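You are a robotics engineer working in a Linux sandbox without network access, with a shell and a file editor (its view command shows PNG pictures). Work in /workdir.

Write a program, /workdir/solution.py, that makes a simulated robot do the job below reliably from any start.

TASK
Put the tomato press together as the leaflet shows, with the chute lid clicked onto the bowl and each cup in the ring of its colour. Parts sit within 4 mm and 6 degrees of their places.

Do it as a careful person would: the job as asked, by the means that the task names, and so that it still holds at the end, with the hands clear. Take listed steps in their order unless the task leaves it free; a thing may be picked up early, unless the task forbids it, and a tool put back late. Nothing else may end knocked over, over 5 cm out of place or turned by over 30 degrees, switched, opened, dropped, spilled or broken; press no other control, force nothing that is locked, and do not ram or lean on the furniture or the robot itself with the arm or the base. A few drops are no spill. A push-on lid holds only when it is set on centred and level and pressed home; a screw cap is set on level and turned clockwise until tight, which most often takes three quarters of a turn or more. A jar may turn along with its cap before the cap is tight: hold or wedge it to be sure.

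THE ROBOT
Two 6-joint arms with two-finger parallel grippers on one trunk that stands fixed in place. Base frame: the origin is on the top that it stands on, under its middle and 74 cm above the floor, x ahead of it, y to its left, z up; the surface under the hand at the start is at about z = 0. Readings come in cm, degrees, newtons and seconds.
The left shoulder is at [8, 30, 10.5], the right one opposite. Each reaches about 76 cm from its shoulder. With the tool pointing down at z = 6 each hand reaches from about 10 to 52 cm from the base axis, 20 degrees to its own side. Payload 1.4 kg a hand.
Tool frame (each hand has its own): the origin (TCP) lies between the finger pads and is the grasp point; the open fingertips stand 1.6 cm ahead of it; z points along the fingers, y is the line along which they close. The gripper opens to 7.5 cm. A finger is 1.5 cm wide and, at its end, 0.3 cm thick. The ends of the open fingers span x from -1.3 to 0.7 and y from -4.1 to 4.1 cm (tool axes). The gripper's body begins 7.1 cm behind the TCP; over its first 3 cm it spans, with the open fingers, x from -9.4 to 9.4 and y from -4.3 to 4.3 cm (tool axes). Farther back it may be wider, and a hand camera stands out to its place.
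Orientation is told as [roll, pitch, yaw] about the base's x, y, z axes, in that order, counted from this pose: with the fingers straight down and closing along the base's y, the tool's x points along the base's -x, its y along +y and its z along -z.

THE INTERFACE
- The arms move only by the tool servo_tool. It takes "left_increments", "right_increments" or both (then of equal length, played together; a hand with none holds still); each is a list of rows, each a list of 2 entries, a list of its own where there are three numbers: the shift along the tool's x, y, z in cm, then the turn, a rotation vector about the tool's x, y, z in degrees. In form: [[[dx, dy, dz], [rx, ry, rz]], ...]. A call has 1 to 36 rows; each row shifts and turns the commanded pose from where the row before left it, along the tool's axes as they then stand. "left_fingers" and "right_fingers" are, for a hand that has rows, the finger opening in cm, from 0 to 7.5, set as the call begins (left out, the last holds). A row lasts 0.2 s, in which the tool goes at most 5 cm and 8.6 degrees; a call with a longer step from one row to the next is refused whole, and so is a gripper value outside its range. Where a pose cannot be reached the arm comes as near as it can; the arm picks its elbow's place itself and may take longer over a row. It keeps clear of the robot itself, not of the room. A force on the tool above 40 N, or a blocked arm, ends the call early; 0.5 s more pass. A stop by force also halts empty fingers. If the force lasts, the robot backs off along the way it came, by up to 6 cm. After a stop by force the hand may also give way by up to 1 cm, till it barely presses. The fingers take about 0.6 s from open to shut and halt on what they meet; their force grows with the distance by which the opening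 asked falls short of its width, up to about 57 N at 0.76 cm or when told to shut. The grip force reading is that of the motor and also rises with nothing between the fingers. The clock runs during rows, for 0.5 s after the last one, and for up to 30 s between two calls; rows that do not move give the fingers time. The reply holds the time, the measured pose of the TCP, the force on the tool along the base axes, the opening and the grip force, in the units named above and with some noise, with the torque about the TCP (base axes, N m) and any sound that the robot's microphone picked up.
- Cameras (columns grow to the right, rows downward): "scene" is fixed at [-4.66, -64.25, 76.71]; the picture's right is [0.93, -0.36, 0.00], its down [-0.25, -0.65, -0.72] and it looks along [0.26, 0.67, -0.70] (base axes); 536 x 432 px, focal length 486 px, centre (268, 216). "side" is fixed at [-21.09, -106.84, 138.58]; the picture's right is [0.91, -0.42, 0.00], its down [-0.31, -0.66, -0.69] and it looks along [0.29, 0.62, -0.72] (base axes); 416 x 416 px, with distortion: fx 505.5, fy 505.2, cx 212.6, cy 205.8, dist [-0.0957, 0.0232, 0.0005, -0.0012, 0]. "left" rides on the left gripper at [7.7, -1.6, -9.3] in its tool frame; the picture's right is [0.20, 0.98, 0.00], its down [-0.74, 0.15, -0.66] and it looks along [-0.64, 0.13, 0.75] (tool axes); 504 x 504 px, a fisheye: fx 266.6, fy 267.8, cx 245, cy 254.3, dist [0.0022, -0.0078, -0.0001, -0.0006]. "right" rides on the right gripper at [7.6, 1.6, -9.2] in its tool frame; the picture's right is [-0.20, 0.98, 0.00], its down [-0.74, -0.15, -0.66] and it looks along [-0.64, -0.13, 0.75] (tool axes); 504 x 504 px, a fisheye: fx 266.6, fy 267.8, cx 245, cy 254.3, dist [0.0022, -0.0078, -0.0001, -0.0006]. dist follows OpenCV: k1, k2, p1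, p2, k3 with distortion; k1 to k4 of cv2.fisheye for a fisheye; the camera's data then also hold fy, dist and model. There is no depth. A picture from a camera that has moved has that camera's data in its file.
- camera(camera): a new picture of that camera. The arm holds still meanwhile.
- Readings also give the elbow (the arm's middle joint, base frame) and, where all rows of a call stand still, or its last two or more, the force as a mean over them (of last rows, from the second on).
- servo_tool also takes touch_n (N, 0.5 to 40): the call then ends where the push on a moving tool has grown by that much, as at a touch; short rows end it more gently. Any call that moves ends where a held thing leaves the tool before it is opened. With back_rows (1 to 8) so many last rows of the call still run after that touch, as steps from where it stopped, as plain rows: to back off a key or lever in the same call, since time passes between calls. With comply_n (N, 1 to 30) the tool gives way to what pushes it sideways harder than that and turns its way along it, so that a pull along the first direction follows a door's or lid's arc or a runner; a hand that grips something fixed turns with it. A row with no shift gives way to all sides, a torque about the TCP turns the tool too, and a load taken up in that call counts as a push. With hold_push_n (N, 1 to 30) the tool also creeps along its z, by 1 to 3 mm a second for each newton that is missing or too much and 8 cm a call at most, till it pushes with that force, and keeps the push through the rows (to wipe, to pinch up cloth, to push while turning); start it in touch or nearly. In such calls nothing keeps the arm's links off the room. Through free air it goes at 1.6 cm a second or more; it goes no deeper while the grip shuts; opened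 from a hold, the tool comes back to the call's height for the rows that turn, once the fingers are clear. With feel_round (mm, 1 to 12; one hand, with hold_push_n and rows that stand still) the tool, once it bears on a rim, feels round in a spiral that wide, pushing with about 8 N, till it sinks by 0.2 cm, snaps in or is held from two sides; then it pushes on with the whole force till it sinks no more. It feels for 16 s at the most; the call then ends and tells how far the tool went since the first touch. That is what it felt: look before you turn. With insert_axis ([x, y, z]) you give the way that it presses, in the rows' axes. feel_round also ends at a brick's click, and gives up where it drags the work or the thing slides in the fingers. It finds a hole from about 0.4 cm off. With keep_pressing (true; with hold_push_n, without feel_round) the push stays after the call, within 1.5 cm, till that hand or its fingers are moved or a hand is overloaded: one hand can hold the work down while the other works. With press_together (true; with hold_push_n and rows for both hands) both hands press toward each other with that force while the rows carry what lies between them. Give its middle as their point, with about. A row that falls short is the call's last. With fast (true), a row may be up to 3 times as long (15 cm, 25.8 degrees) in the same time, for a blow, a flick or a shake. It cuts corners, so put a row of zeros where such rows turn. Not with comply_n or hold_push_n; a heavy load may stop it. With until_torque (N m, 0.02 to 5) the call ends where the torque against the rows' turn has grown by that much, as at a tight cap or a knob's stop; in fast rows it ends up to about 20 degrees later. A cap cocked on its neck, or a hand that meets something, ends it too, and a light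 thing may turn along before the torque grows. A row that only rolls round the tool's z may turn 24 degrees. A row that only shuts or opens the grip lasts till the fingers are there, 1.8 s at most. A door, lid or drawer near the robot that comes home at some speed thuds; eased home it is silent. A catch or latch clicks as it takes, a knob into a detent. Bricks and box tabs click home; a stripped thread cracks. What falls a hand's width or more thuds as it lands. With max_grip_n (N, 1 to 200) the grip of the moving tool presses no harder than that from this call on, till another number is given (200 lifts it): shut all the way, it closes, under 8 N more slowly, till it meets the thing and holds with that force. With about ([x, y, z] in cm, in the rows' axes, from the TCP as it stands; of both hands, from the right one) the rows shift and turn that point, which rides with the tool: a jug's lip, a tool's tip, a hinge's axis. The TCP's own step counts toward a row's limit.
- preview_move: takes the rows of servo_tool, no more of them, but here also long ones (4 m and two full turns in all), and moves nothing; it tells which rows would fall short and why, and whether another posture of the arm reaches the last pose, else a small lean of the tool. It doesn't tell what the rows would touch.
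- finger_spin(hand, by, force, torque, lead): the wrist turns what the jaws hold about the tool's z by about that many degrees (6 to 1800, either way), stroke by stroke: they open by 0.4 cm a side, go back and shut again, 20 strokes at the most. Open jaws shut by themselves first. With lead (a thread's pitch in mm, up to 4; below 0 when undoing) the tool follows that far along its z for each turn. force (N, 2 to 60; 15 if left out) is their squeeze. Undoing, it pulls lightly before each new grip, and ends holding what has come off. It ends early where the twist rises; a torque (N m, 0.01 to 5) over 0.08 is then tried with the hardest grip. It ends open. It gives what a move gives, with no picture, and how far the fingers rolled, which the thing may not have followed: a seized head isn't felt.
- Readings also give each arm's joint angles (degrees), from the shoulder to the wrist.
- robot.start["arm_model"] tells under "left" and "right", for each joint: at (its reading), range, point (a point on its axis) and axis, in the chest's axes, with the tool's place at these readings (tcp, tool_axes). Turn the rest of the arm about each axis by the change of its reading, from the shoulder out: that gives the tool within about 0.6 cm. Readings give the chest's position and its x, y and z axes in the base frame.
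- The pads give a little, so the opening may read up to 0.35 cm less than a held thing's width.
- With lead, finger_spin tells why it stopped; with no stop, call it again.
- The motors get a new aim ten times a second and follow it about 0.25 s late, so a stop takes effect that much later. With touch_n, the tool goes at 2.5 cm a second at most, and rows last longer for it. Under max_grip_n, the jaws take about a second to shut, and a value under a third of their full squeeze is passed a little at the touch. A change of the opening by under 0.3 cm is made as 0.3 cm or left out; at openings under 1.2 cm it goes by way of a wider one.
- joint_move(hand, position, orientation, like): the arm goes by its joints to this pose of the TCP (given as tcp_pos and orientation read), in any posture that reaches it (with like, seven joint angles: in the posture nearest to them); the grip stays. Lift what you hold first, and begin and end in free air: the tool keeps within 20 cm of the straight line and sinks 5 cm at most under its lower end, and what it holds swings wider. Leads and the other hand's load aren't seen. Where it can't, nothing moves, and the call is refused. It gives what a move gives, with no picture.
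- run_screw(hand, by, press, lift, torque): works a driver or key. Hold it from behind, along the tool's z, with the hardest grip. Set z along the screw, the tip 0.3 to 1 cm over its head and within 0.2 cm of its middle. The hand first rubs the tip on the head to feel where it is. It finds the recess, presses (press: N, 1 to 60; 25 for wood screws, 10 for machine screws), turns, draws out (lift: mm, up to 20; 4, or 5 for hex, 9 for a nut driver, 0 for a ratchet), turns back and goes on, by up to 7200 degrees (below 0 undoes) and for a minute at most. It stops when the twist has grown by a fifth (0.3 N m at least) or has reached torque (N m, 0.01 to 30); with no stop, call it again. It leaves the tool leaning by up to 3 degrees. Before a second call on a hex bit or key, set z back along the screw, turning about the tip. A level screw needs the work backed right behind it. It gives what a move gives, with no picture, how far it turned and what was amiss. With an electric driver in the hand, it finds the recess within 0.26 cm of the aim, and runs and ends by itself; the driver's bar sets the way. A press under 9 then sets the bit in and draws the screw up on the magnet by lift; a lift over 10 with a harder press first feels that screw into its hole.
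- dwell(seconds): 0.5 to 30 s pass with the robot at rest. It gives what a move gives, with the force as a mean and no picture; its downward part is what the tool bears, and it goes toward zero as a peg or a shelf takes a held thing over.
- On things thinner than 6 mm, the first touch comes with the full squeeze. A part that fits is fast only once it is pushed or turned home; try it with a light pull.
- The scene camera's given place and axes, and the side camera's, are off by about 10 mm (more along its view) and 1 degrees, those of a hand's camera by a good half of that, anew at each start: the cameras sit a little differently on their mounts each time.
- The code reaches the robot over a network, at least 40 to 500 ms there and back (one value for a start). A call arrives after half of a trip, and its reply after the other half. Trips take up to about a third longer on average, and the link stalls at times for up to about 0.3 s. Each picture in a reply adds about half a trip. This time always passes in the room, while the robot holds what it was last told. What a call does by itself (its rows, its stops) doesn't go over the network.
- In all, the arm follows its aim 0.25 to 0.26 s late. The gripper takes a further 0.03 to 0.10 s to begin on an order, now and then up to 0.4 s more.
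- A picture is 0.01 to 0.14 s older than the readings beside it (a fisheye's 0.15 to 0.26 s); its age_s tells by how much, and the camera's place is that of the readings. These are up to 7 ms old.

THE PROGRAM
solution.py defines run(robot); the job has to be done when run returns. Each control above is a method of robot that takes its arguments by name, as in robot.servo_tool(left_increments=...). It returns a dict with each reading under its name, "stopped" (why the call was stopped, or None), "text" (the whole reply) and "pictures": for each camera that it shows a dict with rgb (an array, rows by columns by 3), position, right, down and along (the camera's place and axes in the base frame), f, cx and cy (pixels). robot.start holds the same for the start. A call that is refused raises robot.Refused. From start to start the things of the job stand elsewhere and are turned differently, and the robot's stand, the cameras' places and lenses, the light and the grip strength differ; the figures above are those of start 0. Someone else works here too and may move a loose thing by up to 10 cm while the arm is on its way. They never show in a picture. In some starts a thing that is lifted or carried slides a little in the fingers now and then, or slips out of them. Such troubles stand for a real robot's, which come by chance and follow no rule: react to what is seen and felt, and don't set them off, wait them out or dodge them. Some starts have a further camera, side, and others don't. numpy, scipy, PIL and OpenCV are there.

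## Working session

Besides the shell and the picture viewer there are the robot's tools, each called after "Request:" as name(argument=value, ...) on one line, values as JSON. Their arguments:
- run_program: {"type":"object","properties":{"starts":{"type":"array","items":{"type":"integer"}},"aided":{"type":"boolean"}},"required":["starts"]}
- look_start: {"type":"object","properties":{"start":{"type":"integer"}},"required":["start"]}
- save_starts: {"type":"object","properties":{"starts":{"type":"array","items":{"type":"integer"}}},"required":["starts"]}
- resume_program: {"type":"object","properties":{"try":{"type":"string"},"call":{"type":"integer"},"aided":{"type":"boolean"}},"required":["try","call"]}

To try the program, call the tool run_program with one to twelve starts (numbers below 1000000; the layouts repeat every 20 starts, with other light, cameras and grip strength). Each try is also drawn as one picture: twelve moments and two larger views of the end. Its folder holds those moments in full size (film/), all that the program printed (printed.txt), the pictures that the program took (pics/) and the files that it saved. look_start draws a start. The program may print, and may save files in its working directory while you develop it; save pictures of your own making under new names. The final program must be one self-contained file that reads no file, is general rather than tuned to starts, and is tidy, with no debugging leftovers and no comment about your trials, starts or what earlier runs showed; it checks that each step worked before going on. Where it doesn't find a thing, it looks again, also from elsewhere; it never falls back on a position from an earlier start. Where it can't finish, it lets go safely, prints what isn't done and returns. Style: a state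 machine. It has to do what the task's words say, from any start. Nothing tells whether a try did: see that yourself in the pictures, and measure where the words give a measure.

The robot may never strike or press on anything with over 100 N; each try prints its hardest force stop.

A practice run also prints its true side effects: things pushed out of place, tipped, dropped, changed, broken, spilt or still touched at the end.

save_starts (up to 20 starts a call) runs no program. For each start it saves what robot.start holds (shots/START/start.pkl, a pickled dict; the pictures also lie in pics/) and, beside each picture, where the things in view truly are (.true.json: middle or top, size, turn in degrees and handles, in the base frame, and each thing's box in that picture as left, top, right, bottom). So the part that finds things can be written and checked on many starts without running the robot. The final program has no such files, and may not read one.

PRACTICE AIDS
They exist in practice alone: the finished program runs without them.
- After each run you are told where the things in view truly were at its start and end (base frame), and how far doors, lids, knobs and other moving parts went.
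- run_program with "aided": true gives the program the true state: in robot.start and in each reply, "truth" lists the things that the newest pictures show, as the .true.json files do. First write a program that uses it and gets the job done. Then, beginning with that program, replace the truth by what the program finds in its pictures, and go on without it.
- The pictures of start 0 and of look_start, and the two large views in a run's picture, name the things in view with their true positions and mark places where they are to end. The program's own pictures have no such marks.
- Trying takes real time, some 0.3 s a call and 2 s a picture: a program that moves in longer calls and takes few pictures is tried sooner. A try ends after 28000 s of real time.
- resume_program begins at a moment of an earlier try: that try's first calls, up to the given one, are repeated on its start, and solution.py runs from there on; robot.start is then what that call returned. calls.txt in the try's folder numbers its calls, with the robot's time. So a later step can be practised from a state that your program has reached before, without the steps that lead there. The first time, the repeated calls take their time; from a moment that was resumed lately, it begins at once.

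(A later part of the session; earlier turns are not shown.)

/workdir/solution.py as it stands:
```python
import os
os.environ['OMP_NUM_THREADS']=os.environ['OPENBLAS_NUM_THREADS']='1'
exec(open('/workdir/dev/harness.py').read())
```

Request:
run_program(starts=[141,142,143,144,145,146,147,148,149,150,151,152])

```text
start 141: the program ran to its end; ended at 709 s after 273 calls; force stops 0; side effects: none; picture: runs/053_start141/film.png
truly, at the start (base frame, cm): tomato press base middle [33.2, 8.8, 7.5], turned -86.0 degrees; green skin cup middle [29.0, -13.0, 3.9], turned -136.0 degrees; red sauce cup middle [27.8, -24.3, 3.9], turned -86.0 degrees; press bowl middle [35.0, 46.7, 3.5], turned -83.0 degrees; shaft seal middle [25.7, 26.6, 1.0], turned -17.0 degrees; wiper cage middle [36.2, 29.5, 3.6], turned -164.0 degrees; sieve basket middle [20.0, 46.5, 4.2], turned -83.0 degrees; press auger middle [18.1, -31.3, 3.7], turned 160.0 degrees; feed funnel middle [47.3, -34.6, 2.2], turned -105.0 degrees; tomato pusher middle [21.2, 36.2, 4.4], turned -83.0 degrees; chute lid middle [42.6, -15.8, 4.7], turned -86.0 degrees; white drying tray middle [36.4, -23.7, 0.6], turned -86.0 degrees; green drying tray middle [29.8, 38.8, 0.6], turned -83.0 degrees; press leaflet middle [60.1, 9.8, 13.3], turned -90.0 degrees
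truly, at the end (base frame, cm): tomato press base middle [33.2, 8.8, 7.5], turned -86.0 degrees; green skin cup middle [26.5, 14.1, 4.0], turned -125.0 degrees; red sauce cup middle [27.2, 2.8, 4.0], turned -87.0 degrees; press bowl middle [35.9, 9.0, 13.1], turned -87.0 degrees; shaft seal middle [36.2, 9.1, 11.1], turned -49.0 degrees; wiper cage middle [36.4, 9.0, 13.7], turned -146.0 degrees; sieve basket middle [36.3, 9.0, 14.3], turned 135.0 degrees; press auger middle [36.2, 9.0, 15.6], turned -146.0 degrees; feed funnel middle [36.3, 9.1, 24.5], turned -10.0 degrees; tomato pusher middle [36.4, 9.0, 23.7], turned -120.0 degrees; chute lid middle [36.3, 9.0, 19.7], turned -66.0 degrees; green drying tray middle [29.8, 38.8, 0.6], turned -83.0 degrees; white drying tray middle [36.4, -23.7, 0.6], turned -86.0 degrees; press leaflet middle [60.1, 9.8, 13.3], turned -90.0 degrees
auger: no grip takes it from where it is to its seat
pusher: no grip takes it from where it is to its seat
The press is put together.

start 142: the program ran to its end; ended at 582 s after 233 calls; force stops 0; side effects: none; picture: runs/053_start142/film.png
truly, at the start (base frame, cm): tomato press base middle [33.2, -1.2, 7.5], turned -86.0 degrees; green skin cup middle [27.8, -20.4, 3.9], turned 24.0 degrees; red sauce cup middle [25.0, -31.8, 3.9], turned -92.0 degrees; press bowl middle [37.6, 35.9, 3.5], turned -86.0 degrees; shaft seal middle [28.7, 18.8, 1.0], turned 92.0 degrees; wiper cage middle [39.4, 20.4, 3.6], turned -86.0 degrees; sieve basket middle [21.1, 39.3, 4.2], turned -156.0 degrees; press auger middle [27.6, -42.5, 4.1], turned 72.0 degrees; feed funnel middle [42.5, -44.1, 2.2], turned 13.0 degrees; tomato pusher middle [19.9, 18.9, 4.4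], turned -151.0 degrees; chute lid middle [40.6, -25.0, 4.7], turned -92.0 degrees; white drying tray middle [33.5, -32.1, 0.6], turned -92.0 degrees; green drying tray middle [31.9, 28.3, 0.6], turned -86.0 degrees; press leaflet middle [60.1, -0.1, 13.3], turned -90.0 degrees
truly, at the end (base frame, cm): tomato press base middle [33.2, -1.2, 7.5], turned -86.0 degrees; green skin cup middle [26.6, 4.3, 4.0], turned 78.0 degrees; red sauce cup middle [27.3, -7.3, 4.0], turned -107.0 degrees; press bowl middle [35.7, -1.0, 13.1], turned -87.0 degrees; shaft seal middle [36.2, -1.0, 11.1], turned 33.0 degrees; wiper cage middle [36.1, -1.0, 13.7], turned -86.0 degrees; sieve basket middle [36.3, -0.9, 14.3], turned 51.0 degrees; press auger middle [36.2, -1.0, 15.6], turned -147.0 degrees; feed funnel middle [36.1, -1.1, 24.5], turned 115.0 degrees; tomato pusher middle [36.1, -1.1, 23.7], turned 172.0 degrees; chute lid middle [36.1, -1.0, 19.7], turned -66.0 degrees; green drying tray middle [31.9, 28.3, 0.6], turned -86.0 degrees; white drying tray middle [33.5, -32.1, 0.6], turned -92.0 degrees
The press is put together.

start 143: the program ran to its end; ended at 719 s after 252 calls; force stops 0; side effects: none; picture: runs/053_start143/film.png
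truly, at the start (base frame, cm): tomato press base middle [33.2, 18.8, 7.5], turned -86.0 degrees; green skin cup middle [27.1, -4.9, 3.9], turned -84.0 degrees; red sauce cup middle [27.9, -18.0, 3.9], turned 29.0 degrees; press bowl middle [38.2, 55.5, 3.5], turned -88.0 degrees; shaft seal middle [20.3, 35.6, 1.0], turned -45.0 degrees; wiper cage middle [36.0, 40.2, 3.6], turned -84.0 degrees; sieve basket middle [23.2, 56.6, 4.2], turned -88.0 degrees; press auger middle [11.2, -17.2, 3.7], turned 180.0 degrees; feed funnel middle [44.9, -24.0, 2.2], turned 172.0 degrees; tomato pusher middle [23.5, 46.3, 4.4], turned -88.0 degrees; chute lid middle [42.6, -6.0, 4.7], turned -84.0 degrees; white drying tray middle [36.5, -14.0, 0.6], turned -84.0 degrees; press leaflet middle [59.8, 22.6, 13.3], turned -90.0 degrees; green drying tray middle [32.3, 48.1, 0.6], turned -88.0 degrees
truly, at the end (base frame, cm): tomato press base middle [33.2, 18.8, 7.5], turned -86.0 degrees; green skin cup middle [26.4, 24.1, 4.0], turned -82.0 degrees; red sauce cup middle [27.3, 12.6, 4.0], turned 60.0 degrees; press bowl middle [35.7, 19.0, 13.1], turned -87.0 degrees; shaft seal middle [36.2, 19.1, 11.1], turned -142.0 degrees; wiper cage middle [36.2, 19.0, 13.7], turned -146.0 degrees; sieve basket middle [36.3, 19.0, 14.3], turned -161.0 degrees; press auger middle [36.2, 19.0, 15.6], turned -88.0 degrees; feed funnel middle [36.1, 19.1, 24.5], turned -175.0 degrees; tomato pusher middle [36.1, 19.1, 23.7], turned 138.0 degrees; chute lid middle [36.1, 19.0, 19.7], turned -65.0 degrees; green drying tray middle [32.3, 48.1, 0.6], turned -88.0 degrees; white drying tray middle [36.5, -14.0, 0.6], turned -84.0 degrees; press leaflet middle [59.8, 22.6, 13.3], turned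 -90.0 degrees
red cup: it isn't where it was
seal: no grip takes it from where it is to its seat
The press is put together.

start 144: the program ran to its end; ended at 640 s after 244 calls; force stops 0; side effects: none; picture: runs/053_start144/film.png
truly, at the start (base frame, cm): tomato press base middle [32.6, 9.0, 7.5], turned -88.0 degrees; green skin cup middle [23.5, -14.1, 3.9], turned 12.0 degrees; red sauce cup middle [26.9, -25.3, 3.9], turned -86.0 degrees; press bowl middle [37.6, 45.8, 3.5], turned -86.0 degrees; shaft seal middle [30.1, 35.5, 1.0], turned 173.0 degrees; wiper cage middle [39.4, 30.3, 3.6], turned -86.0 degrees; sieve basket middle [20.4, 46.6, 4.2], turned 71.0 degrees; press auger middle [30.7, -34.9, 4.1], turned -86.0 degrees; feed funnel middle [45.4, -33.3, 2.2], turned 41.0 degrees; tomato pusher middle [20.2, 26.4, 4.4], turned 22.0 degrees; chute lid middle [41.7, -16.9, 4.7], turned -86.0 degrees; white drying tray middle [35.4, -24.7, 0.6], turned -86.0 degrees; green drying tray middle [31.9, 38.2, 0.6], turned -86.0 degrees; press leaflet middle [60.4, 10.5, 13.3], turned -86.0 degrees
truly, at the end (base frame, cm): tomato press base middle [32.6, 9.0, 7.5], turned -88.0 degrees; green skin cup middle [26.2, 14.7, 4.0], turned 28.0 degrees; red sauce cup middle [26.4, 3.2, 4.0], turned -98.0 degrees; press bowl middle [35.2, 9.2, 13.1], turned -89.0 degrees; shaft seal middle [35.6, 9.1, 11.1], turned 17.0 degrees; wiper cage middle [35.6, 9.1, 13.7], turned -89.0 degrees; sieve basket middle [35.4, 9.1, 14.3], turned -71.0 degrees; press auger middle [35.6, 9.1, 15.6], turned -88.0 degrees; feed funnel middle [35.6, 9.2, 24.5], turned 145.0 degrees; tomato pusher middle [35.6, 9.1, 23.7], turned 4.0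 degrees; chute lid middle [35.6, 9.2, 19.7], turned -68.0 degrees; white drying tray middle [35.4, -24.7, 0.6], turned -86.0 degrees; green drying tray middle [31.9, 38.2, 0.6], turned -86.0 degrees
The press is put together.

start 145: the program ran to its end; ended at 690 s after 274 calls; force stops 0; side effects: none; picture: runs/053_start145/film.png
truly, at the start (base frame, cm): tomato press base middle [32.3, 14.0, 7.5], turned -86.0 degrees; green skin cup middle [24.0, -11.4, 3.9], turned 67.0 degrees; red sauce cup middle [31.8, -29.9, 3.9], turned -170.0 degrees; press bowl middle [37.6, 50.9, 3.5], turned -86.0 degrees; shaft seal middle [22.1, 34.8, 1.0], turned -175.0 degrees; wiper cage middle [39.4, 35.4, 3.6], turned -86.0 degrees; sieve basket middle [22.6, 51.5, 4.2], turned -86.0 degrees; press auger middle [16.4, -24.1, 3.7], turned 120.0 degrees; feed funnel middle [47.4, -27.6, 2.2], turned -85.0 degrees; tomato pusher middle [23.2, 41.2, 4.4], turned -86.0 degrees; chute lid middle [41.4, -9.6, 4.7], turned -84.0 degrees; white drying tray middle [35.3, -17.6, 0.6], turned -84.0 degrees; green drying tray middle [31.9, 43.3, 0.6], turned -86.0 degrees; press leaflet middle [60.5, 16.1, 13.3], turned -91.0 degrees
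truly, at the end (base frame, cm): tomato press base middle [32.3, 14.0, 7.5], turned -86.0 degrees; green skin cup middle [25.6, 19.2, 4.0], turned 75.0 degrees; red sauce cup middle [26.3, 7.6, 4.0], turned -130.0 degrees; press bowl middle [34.8, 14.1, 13.1], turned -87.0 degrees; shaft seal middle [35.2, 14.1, 11.1], turned 117.0 degrees; wiper cage middle [35.3, 14.1, 13.7], turned -146.0 degrees; sieve basket middle [35.2, 14.3, 14.3], turned 144.0 degrees; press auger middle [35.3, 14.1, 15.6], turned -146.0 degrees; feed funnel middle [35.1, 14.1, 24.5], turned 8.0 degrees; tomato pusher middle [35.2, 14.1, 23.7], turned 137.0 degrees; chute lid middle [35.2, 14.1, 19.7], turned -69.0 degrees; green drying tray middle [31.9, 43.3, 0.6], turned -86.0 degrees; white drying tray middle [35.3, -17.6, 0.6], turned -84.0 degrees; press leaflet middle [60.5, 16.1, 13.3], turned -91.0 degrees
seal: no grip takes it from where it is to its seat
The press is put together.

start 146: the program ran to its end; ended at 594 s after 233 calls; force stops 0; side effects: none; picture: runs/053_start146/film.png
truly, at the start (base frame, cm): tomato press base middle [32.5, 18.6, 7.5], turned -88.0 degrees; green skin cup middle [26.5, -1.2, 3.9], turned -86.0 degrees; red sauce cup middle [27.7, -19.9, 3.9], turned -116.0 degrees; press bowl middle [37.6, 55.9, 3.5], turned -86.0 degrees; shaft seal middle [29.8, 43.4, 1.0], turned -175.0 degrees; wiper cage middle [39.4, 40.4, 3.6], turned -86.0 degrees; sieve basket middle [22.6, 56.5, 4.2], turned -86.0 degrees; press auger middle [6.9, -10.8, 3.7], turned 139.0 degrees; feed funnel middle [41.9, -22.4, 2.2], turned -157.0 degrees; tomato pusher middle [23.2, 46.2, 4.4], turned -86.0 degrees; chute lid middle [41.9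, -2.8, 4.7], turned -86.0 degrees; green drying tray middle [31.9, 48.3, 0.6], turned -86.0 degrees; white drying tray middle [35.6, -10.6, 0.6], turned -86.0 degrees
truly, at the end (base frame, cm): tomato press base middle [32.5, 18.6, 7.5], turned -88.0 degrees; green skin cup middle [25.9, 24.2, 4.0], turned -77.0 degrees; red sauce cup middle [26.3, 12.7, 4.0], turned -124.0 degrees; press bowl middle [35.0, 18.8, 13.1], turned -89.0 degrees; shaft seal middle [35.5, 18.7, 11.1], turned 159.0 degrees; wiper cage middle [35.6, 18.7, 13.7], turned -148.0 degrees; sieve basket middle [35.4, 18.8, 14.3], turned -165.0 degrees; press auger middle [35.5, 18.8, 15.6], turned -147.0 degrees; feed funnel middle [35.5, 18.8, 24.5], turned -126.0 degrees; tomato pusher middle [35.4, 18.9, 23.7], turned 140.0 degrees; chute lid middle [35.4, 18.8, 19.7], turned -60.0 degrees; green drying tray middle [31.9, 48.3, 0.6], turned -86.0 degrees; white drying tray middle [35.6, -10.6, 0.6], turned -86.0 degrees; press leaflet middle [60.4, 20.5, 13.3], turned -86.0 degrees
The press is put together.

start 147: the program ran to its end; ended at 626 s after 242 calls; force stops 0; side effects: none; picture: runs/053_start147/film.png
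truly, at the start (base frame, cm): tomato press base middle [33.2, 8.8, 7.5], turned -86.0 degrees; green skin cup middle [25.9, -10.5, 3.9], turned 139.0 degrees; red sauce cup middle [25.7, -22.3, 3.9], turned -85.0 degrees; press bowl middle [37.6, 45.9, 3.5], turned -86.0 degrees; shaft seal middle [29.7, 34.4, 1.0], turned -93.0 degrees; wiper cage middle [39.4, 30.4, 3.6], turned -86.0 degrees; sieve basket middle [20.3, 49.3, 4.2], turned -2.0 degrees; press auger middle [23.3, -31.8, 4.1], turned -171.0 degrees; feed funnel middle [41.7, -28.7, 2.2], turned -85.0 degrees; tomato pusher middle [21.9, 37.6, 4.4], turned -37.0 degrees; chute lid middle [40.4, -13.6, 4.7], turned -85.0 degrees; white drying tray middle [34.2, -21.6, 0.6], turned -85.0 degrees; green drying tray middle [31.9, 38.3, 0.6], turned -86.0 degrees; press leaflet middle [60.4, 10.5, 13.3], turned -86.0 degrees
truly, at the end (base frame, cm): tomato press base middle [33.2, 8.8, 7.5], turned -86.0 degrees; green skin cup middle [26.5, 14.1, 4.0], turned 157.0 degrees; red sauce cup middle [27.2, 2.8, 4.0], turned -106.0 degrees; press bowl middle [35.7, 9.0, 13.1], turned -87.0 degrees; shaft seal middle [36.2, 9.1, 11.1], turned -136.0 degrees; wiper cage middle [36.1, 9.1, 13.7], turned -87.0 degrees; sieve basket middle [36.0, 9.1, 14.3], turned -142.0 degrees; press auger middle [36.2, 9.0, 15.6], turned -146.0 degrees; feed funnel middle [36.0, 9.1, 24.5], turned -80.0 degrees; tomato pusher middle [36.0, 9.1, 23.7], turned -171.0 degrees; chute lid middle [36.1, 9.1, 19.7], turned -77.0 degrees; green drying tray middle [31.9, 38.3, 0.6], turned -86.0 degrees; white drying tray middle [34.2, -21.6, 0.6], turned -85.0 degrees; press leaflet middle [60.4, 10.5, 13.3], turned -86.0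 degrees
The press is put together.

start 148: the program ran to its end; ended at 600 s after 243 calls; force stops 0; side effects: none; picture: runs/053_start148/film.png
truly, at the start (base frame, cm): tomato press base middle [33.2, 18.8, 7.5], turned -86.0 degrees; green skin cup middle [25.9, -7.4, 3.9], turned 85.0 degrees; red sauce cup middle [30.6, -19.0, 3.9], turned 130.0 degrees; press bowl middle [35.8, 56.2, 3.5], turned -92.0 degrees; shaft seal middle [19.0, 40.7, 1.0], turned -38.0 degrees; wiper cage middle [36.2, 40.6, 3.6], turned -92.0 degrees; sieve basket middle [19.4, 60.5, 4.2], turned -51.0 degrees; press auger middle [10.6, -11.3, 3.7], turned -142.0 degrees; feed funnel middle [46.0, -21.7, 2.2], turned 152.0 degrees; tomato pusher middle [20.6, 47.8, 4.4], turned -92.0 degrees; chute lid middle [39.2, -4.6, 4.7], turned 149.0 degrees; press leaflet middle [59.8, 26.9, 13.3], turned -87.0 degrees; white drying tray middle [35.6, -10.6, 0.6], turned -86.0 degrees; green drying tray middle [29.4, 49.2, 0.6], turned -92.0 degrees
truly, at the end (base frame, cm): tomato press base middle [33.2, 18.8, 7.5], turned -86.0 degrees; green skin cup middle [26.5, 24.0, 4.0], turned 93.0 degrees; red sauce cup middle [27.1, 12.7, 4.0], turned 142.0 degrees; press bowl middle [35.9, 18.9, 13.1], turned -85.0 degrees; shaft seal middle [36.2, 19.0, 11.1], turned -11.0 degrees; wiper cage middle [36.4, 19.0, 13.7], turned -145.0 degrees; sieve basket middle [36.1, 19.1, 14.3], turned -141.0 degrees; press auger middle [36.2, 19.0, 15.6], turned -87.0 degrees; feed funnel middle [36.3, 19.0, 24.5], turned 160.0 degrees; tomato pusher middle [36.3, 18.9, 23.7], turned 135.0 degrees; chute lid middle [36.3, 19.0, 19.7], turned 171.0 degrees; green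 drying tray middle [29.4, 49.2, 0.6], turned -92.0 degrees; press leaflet middle [59.8, 26.9, 13.3], turned -87.0 degrees; white drying tray middle [35.6, -10.6, 0.6], turned -86.0 degrees
The press is put together.

start 149: the program ran to its end; ended at 653 s after 232 calls; force stops 0; side effects: none; picture: runs/053_start149/film.png
truly, at the start (base frame, cm): tomato press base middle [33.2, 8.8, 7.5], turned -86.0 degrees; green skin cup middle [27.5, -10.7, 3.9], turned 22.0 degrees; red sauce cup middle [25.9, -20.6, 3.9], turned -90.0 degrees; press bowl middle [36.2, 46.1, 3.5], turned -85.0 degrees; shaft seal middle [25.7, 27.3, 1.0], turned 31.0 degrees; wiper cage middle [38.4, 30.6, 3.6], turned -85.0 degrees; sieve basket middle [20.9, 48.5, 4.2], turned -16.0 degrees; press auger middle [23.4, -31.9, 4.1], turned -58.0 degrees; feed funnel middle [36.2, -30.3, 2.2], turned 87.0 degrees; tomato pusher middle [22.0, 36.0, 4.4], turned -85.0 degrees; chute lid middle [41.2, -13.2, 4.7], turned -90.0 degrees; white drying tray middle [34.4, -20.6, 0.6], turned -90.0 degrees; green drying tray middle [30.7, 38.4, 0.6], turned -85.0 degrees; press leaflet middle [60.4, 10.5, 13.3], turned -86.0 degrees
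truly, at the end (base frame, cm): tomato press base middle [33.2, 8.8, 7.5], turned -86.0 degrees; green skin cup middle [26.4, 14.1, 4.0], turned 31.0 degrees; red sauce cup middle [27.2, 2.8, 4.0], turned -95.0 degrees; press bowl middle [35.8, 9.0, 13.1], turned -87.0 degrees; shaft seal middle [36.2, 9.1, 11.1], turned 130.0 degrees; wiper cage middle [36.3, 9.1, 13.7], turned -87.0 degrees; sieve basket middle [36.1, 9.2, 14.3], turned -154.0 degrees; press auger middle [36.2, 9.0, 15.6], turned -25.0 degrees; feed funnel middle [36.3, 9.1, 24.5], turned 109.0 degrees; tomato pusher middle [36.4, 9.0, 23.7], turned -77.0 degrees; chute lid middle [36.3, 9.0, 19.7], turned -83.0 degrees; green drying tray middle [30.6, 38.4, 0.6], turned -85.0 degrees; white drying tray middle [34.4, -20.6, 0.6], turned -90.0 degrees; press leaflet middle [60.4, 10.5, 13.3], turned -86.0 degrees
The press is put together.

start 150: the program ran to its end; ended at 599 s after 230 calls; force stops 0; side effects: none; picture: runs/053_start150/film.png
truly, at the start (base frame, cm): tomato press base middle [38.2, -26.2, 7.5], turned -86.0 degrees; green skin cup middle [35.7, -43.9, 3.9], turned 93.0 degrees; red sauce cup middle [13.1, -59.6, 3.5], turned -35.0 degrees; press bowl middle [40.0, 11.8, 3.5], turned -84.0 degrees; shaft seal middle [30.2, -7.7, 1.0], turned 89.0 degrees; wiper cage middle [42.1, -5.1, 3.6], turned 30.0 degrees; sieve basket middle [25.0, 11.8, 4.2], turned -84.0 degrees; press auger middle [33.9, -59.1, 4.1], turned 136.0 degrees; feed funnel middle [52.3, -62.9, 2.2], turned 31.0 degrees; tomato pusher middle [23.7, -0.1, 4.4], turned -40.0 degrees; chute lid middle [46.9, -47.8, 4.7], turned -86.0 degrees; white drying tray middle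 [40.6, -55.6, 0.6], turned -86.0 degrees; green drying tray middle [34.6, 4.0, 0.6], turned -84.0 degrees
truly, at the end (base frame, cm): tomato press base middle [38.2, -26.2, 7.5], turned -86.0 degrees; green skin cup middle [31.5, -20.9, 4.0], turned 131.0 degrees; red sauce cup middle [32.3, -32.3, 4.0], turned 52.0 degrees; press bowl middle [40.8, -25.9, 13.1], turned -87.0 degrees; shaft seal middle [41.1, -26.0, 11.1], turned 28.0 degrees; wiper cage middle [41.4, -26.0, 13.7], turned 33.0 degrees; sieve basket middle [41.2, -25.9, 14.3], turned -121.0 degrees; press auger middle [41.3, -26.0, 15.6], turned -146.0 degrees; feed funnel middle [41.1, -25.9, 24.5], turned 55.0 degrees; tomato pusher middle [41.2, -25.8, 23.7], turned -124.0 degrees; chute lid middle [41.2, -25.9, 19.7], turned -53.0 degrees; white drying tray middle [40.6, -55.6, 0.6], turned -86.0 degrees; green drying tray middle [34.6, 4.0, 0.6], turned -84.0 degrees
The press is put together.

start 151: the program ran to its end; ended at 593 s after 229 calls; force stops 0; side effects: none; picture: runs/053_start151/film.png
truly, at the start (base frame, cm): tomato press base middle [31.8, 8.9, 7.5], turned -88.0 degrees; green skin cup middle [24.1, -12.7, 3.9], turned -88.0 degrees; red sauce cup middle [24.5, -22.7, 3.9], turned -88.0 degrees; press bowl middle [37.3, 46.1, 3.5], turned -88.0 degrees; shaft seal middle [27.8, 28.1, 1.0], turned -178.0 degrees; wiper cage middle [38.7, 30.5, 3.6], turned -88.0 degrees; sieve basket middle [22.3, 47.2, 4.2], turned -88.0 degrees; press auger middle [28.4, -34.7, 4.1], turned 31.0 degrees; feed funnel middle [43.5, -33.2, 2.2], turned -50.0 degrees; tomato pusher middle [20.3, 36.7, 4.4], turned 81.0 degrees; chute lid middle [39.5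, -14.7, 4.7], turned -88.0 degrees; white drying tray middle [33.0, -22.3, 0.6], turned -88.0 degrees; green drying tray middle [31.4, 38.7, 0.6], turned -88.0 degrees; press leaflet middle [60.6, 4.1, 13.3], turned -86.0 degrees
truly, at the end (base frame, cm): tomato press base middle [31.8, 8.9, 7.5], turned -88.0 degrees; green skin cup middle [25.1, 14.5, 4.0], turned -74.0 degrees; red sauce cup middle [25.7, 3.0, 4.0], turned -110.0 degrees; press bowl middle [34.3, 9.1, 13.1], turned -88.0 degrees; shaft seal middle [34.8, 9.1, 11.1], turned -145.0 degrees; wiper cage middle [34.8, 9.1, 13.7], turned -88.0 degrees; sieve basket middle [34.8, 9.1, 14.3], turned 157.0 degrees; press auger middle [34.8, 9.0, 15.6], turned 32.0 degrees; feed funnel middle [34.8, 9.2, 24.5], turned -54.0 degrees; tomato pusher middle [34.8, 9.1, 23.7], turned 81.0 degrees; chute lid middle [34.8, 9.1, 19.7], turned -69.0 degrees; green drying tray middle [31.4, 38.7, 0.6], turned -88.0 degrees; white drying tray middle [33.0, -22.3, 0.6], turned -88.0 degrees
sieve: it isn't where it was
The press is put together.

start 152: the program ran to its end; ended at 729 s after 242 calls; force stops 0; side effects: none; picture: runs/053_start152/film.png
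truly, at the start (base frame, cm): tomato press base middle [27.0, 18.9, 7.5], turned -87.0 degrees; green skin cup middle [29.2, -3.6, 3.9], turned -137.0 degrees; red sauce cup middle [31.8, -15.5, 3.9], turned -77.0 degrees; press bowl middle [37.6, 55.9, 3.5], turned -86.0 degrees; shaft seal middle [23.9, 40.0, 1.0], turned 170.0 degrees; wiper cage middle [35.4, 40.8, 3.6], turned -23.0 degrees; sieve basket middle [22.6, 56.5, 4.2], turned -86.0 degrees; press auger middle [29.5, -24.5, 4.1], turned -82.0 degrees; feed funnel middle [46.2, -23.6, 2.2], turned -5.0 degrees; tomato pusher middle [21.1, 47.5, 4.4], turned -78.0 degrees; chute lid middle [42.6, -7.3, 4.7], turned 5.0 degrees; white drying tray middle [36.6, -13.4, 0.6], turned -82.0 degrees; press leaflet middle [60.4, 20.6, 13.3], turned -86.0 degrees; green drying tray middle [31.9, 48.3, 0.6], turned -86.0 degrees
truly, at the end (base frame, cm): tomato press base middle [27.0, 18.9, 7.5], turned -87.0 degrees; green skin cup middle [20.4, 24.3, 4.0], turned -141.0 degrees; red sauce cup middle [20.8, 12.9, 4.0], turned -69.0 degrees; press bowl middle [29.6, 19.1, 13.1], turned -88.0 degrees; shaft seal middle [30.0, 19.1, 11.1], turned 60.0 degrees; wiper cage middle [30.0, 19.1, 13.7], turned -87.0 degrees; sieve basket middle [30.1, 19.0, 14.3], turned -174.0 degrees; press auger middle [30.1, 19.1, 15.6], turned -85.0 degrees; feed funnel middle [30.0, 19.2, 24.5], turned 103.0 degrees; tomato pusher middle [30.0, 19.1, 23.7], turned 135.0 degrees; chute lid middle [30.0, 19.1, 19.7], turned 5.0 degrees; green drying tray middle [31.9, 48.3, 0.6], turned -86.0 degrees; white drying tray middle [36.6, -13.4, 0.6], turned -82.0 degrees; press leaflet middle [60.4, 20.6, 13.3], turned -86.0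 degrees
auger: it slid in the fingers
The press is put together.
```

```bash
cd /workdir; cp -r src out/src_ctx14b; cat dev/build.py; python dev/build.py /workdir/solution.py; cp solution.py out/cand14.py; wc -l solution.py; awk 'length>120' solution.py | wc -l; python -m pyflakes solution.py 2>&1 | head; grep -n -i "open(\|pickle\|truth\|debug\|trial\|start [0-9]\|TODO\|imwrite" solution.py; sed -n 1,140p solution.py
```

```text
import glob,sys
doc='''"""Puts the tomato press together with two soft arms and their hand cameras.

The things are found by fitting the edges of their models to the pictures. One Kalman filter takes all the fits in,
and so also learns where the tools truly are. A state machine (Job) then takes the leaflet's steps in turn: it chooses
an arm and a grip, takes the part, centres it over its seat by sight, lowers it by feel, and checks how it sits.
"""
'''
parts=[open(f).read().strip('\n') for f in sorted(glob.glob('/workdir/src/*.py'))]
out=doc+'\n'+'\n\n\n'.join(parts)+'\n'
open(sys.argv[1] if len(sys.argv)>1 else '/workdir/out/final.py','w').write(out)
print(len(out.split('\n')),'lines')
2397 lines
2396 solution.py
0
python3.13: No module named pyflakes
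1805:        self.todo, self.done, self.undone = [], [], []
1819:        return self.todo[0]
1831:        return bool(self.todo) and self.part.holder is self.arm
1840:        print(f"{self.step.part}: {what}" if self.todo else what)
1996:        self.todo.insert(0, step)
2082:        self.todo, self.lookouts = leaflet_steps(math.copysign(1, self.scene.red_side)), None
2092:        self.todo = again + [step for step in self.todo if not step.aside]
2093:        if self.todo and self.part.pose is None:
2097:        if not self.todo:
2118:                if thing is base or self.todo and thing is self.part:
2161:        self.todo.insert(0, next(step for step in self.done if step.part == bowl.name))
2323:        step, self.shunned = self.todo.pop(0), []
2343:        if self.step.aside and len(self.todo) > 1:
2344:            self.todo.pop(0)
2349:                self.todo.insert(0, aside)
2378:        self.todo, self.undone = self.todo[:kept], self.undone + self.todo[kept:]
2390:        left = [step.part for step in self.undone + self.todo if not step.aside]
"""Puts the tomato press together with two soft arms and their hand cameras.

The things are found by fitting the edges of their models to the pictures. One Kalman filter takes all the fits in,
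and so also learns where the tools truly are. A state machine (Job) then takes the leaflet's steps in turn: it chooses
an arm and a grip, takes the part, centres it over its seat by sight, lowers it by feel, and checks how it sits.
"""

import contextlib
import copy
import dataclasses
import functools
import itertools
import math

import cv2
import numpy as np
from numpy.linalg import inv, norm
from scipy.spatial import ConvexHull
from scipy.spatial.distance import cdist
from scipy.spatial.transform import Rotation

# ---------------------------------------------------------------- geometry (cm, degrees)

UP = np.array([0.0, 0.0, 1.0])
TOOL_DOWN = np.diag([-1.0, 1.0, -1.0])


def unit(v):
    v = np.asarray(v, float)
    return v / (norm(v, axis=-1, keepdims=True) + 1e-12)


def rot(v):
    """Rotation matrix of a rotation vector."""
    return cv2.Rodrigues(np.radians(np.asarray(v, float)))[0]


def rotvec(R):
    return np.degrees(Rotation.from_matrix(R[:3, :3]).as_rotvec())


def rot_x(a):
    return rot([a, 0, 0])


def rot_y(a):
    return rot([0, a, 0])


def rot_z(a):
    return rot([0, 0, a])


def pose(R=None, p=(0, 0, 0)):
    M = np.eye(4)
    if R is not None:
        M[:3, :3] = R
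    M[:3, 3] = p
    return M


def shift(x, y, z):
    return pose(None, (x, y, z))


def apply(M, points):
    return np.asarray(points, float) @ M[:3, :3].T + M[:3, 3]


def wrap(a):
    return (a + 180.0) % 360.0 - 180.0


def heading(v):
    return math.degrees(math.atan2(v[1], v[0]))


def angle_between(a, b):
    return math.degrees(math.acos(np.clip(unit(a) @ unit(b), -1, 1)))


def turn_onto(a, b):
    """The least rotation that takes direction a to direction b."""
    return rot(unit(np.cross(a, b)) * angle_between(a, b))


def tilt_of(M):
    return angle_between(M[:3, 2], UP)


def nudge(M, d):
    """M moved in its own axes by a shift d[:3] and a turn d[3:]."""
    return M @ pose(rot(d[3:]), d[:3])


def gap(A, B):
    """The nudge that takes A to B."""
    D = inv(A) @ B
    return np.r_[D[:3, 3], rotvec(D)]


def blend(A, B, s):
    turn = rotvec(A[:3, :3].T @ B[:3, :3])
    return pose(A[:3, :3] @ rot(turn * s), (1 - s) * A[:3, 3] + s * B[:3, 3])


# ---------------------------------------------------------------- solids and their visible edges

EDGE_STEP = 0.35
CREASE = math.cos(math.radians(35))


class Lathe:
    """A solid of revolution; its (r, z) profile runs anticlockwise and is closed."""

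    def __init__(self, profile, frame=None, soft=(), hard=(), drawn=True):
        self.frame = np.eye(4) if frame is None else frame
        self.drawn = drawn
        self.a = np.array(profile, float)
        self.b = np.roll(self.a, -1, 0)
        along = unit(self.b - self.a)
        self.normal = np.c_[along[:, 1], -along[:, 0]]
        before = np.roll(self.normal, 1, 0)
        sharp = (before * self.normal).sum(1) < CREASE
        sharp[list(soft)], sharp[list(hard)] = False, True
        convex = before[:, 0] * self.normal[:, 1] - before[:, 1] * self.normal[:, 0] > 0
        counts = [int(2 * np.pi * r / EDGE_STEP) + 8 if r > 0 else 0 for r in self.a[:, 0]]
        k = np.repeat(np.arange(len(counts)), counts)
        t = np.concatenate([np.arange(n) * 2 * np.pi / max(n, 1) for n in counts])
        self.rim_points, self.rim_tangents = self.revolve(self.a[k], t), self.revolve([[1, 0]], t + np.pi / 2)
        self.rim_faces = self.revolve(before[k], t), self.revolve(self.normal[k], t)
        self.rim_sharp, self.rim_convex = sharp[k], convex[k]
        lengths = norm(self.b - self.a, axis=1)
        counts = [int(d / EDGE_STEP) + 1 if n[0] > 0.05 else 0 for d, n in zip(lengths, self.normal)]
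        k = np.repeat(np.arange(len(counts)), counts)
        s = np.concatenate([(np.arange(n) + 0.5) / max(n, 1) for n in counts])[:, None]
        self.side = (1 - s) * self.a[k] + s * self.b[k]
        self.side_normal, self.side_along = self.normal[k], along[k]
        low, high = self.a[:, 1].min(), self.a[:, 1].max()
        self.middle = np.array([0, 0, (low + high) / 2])
```

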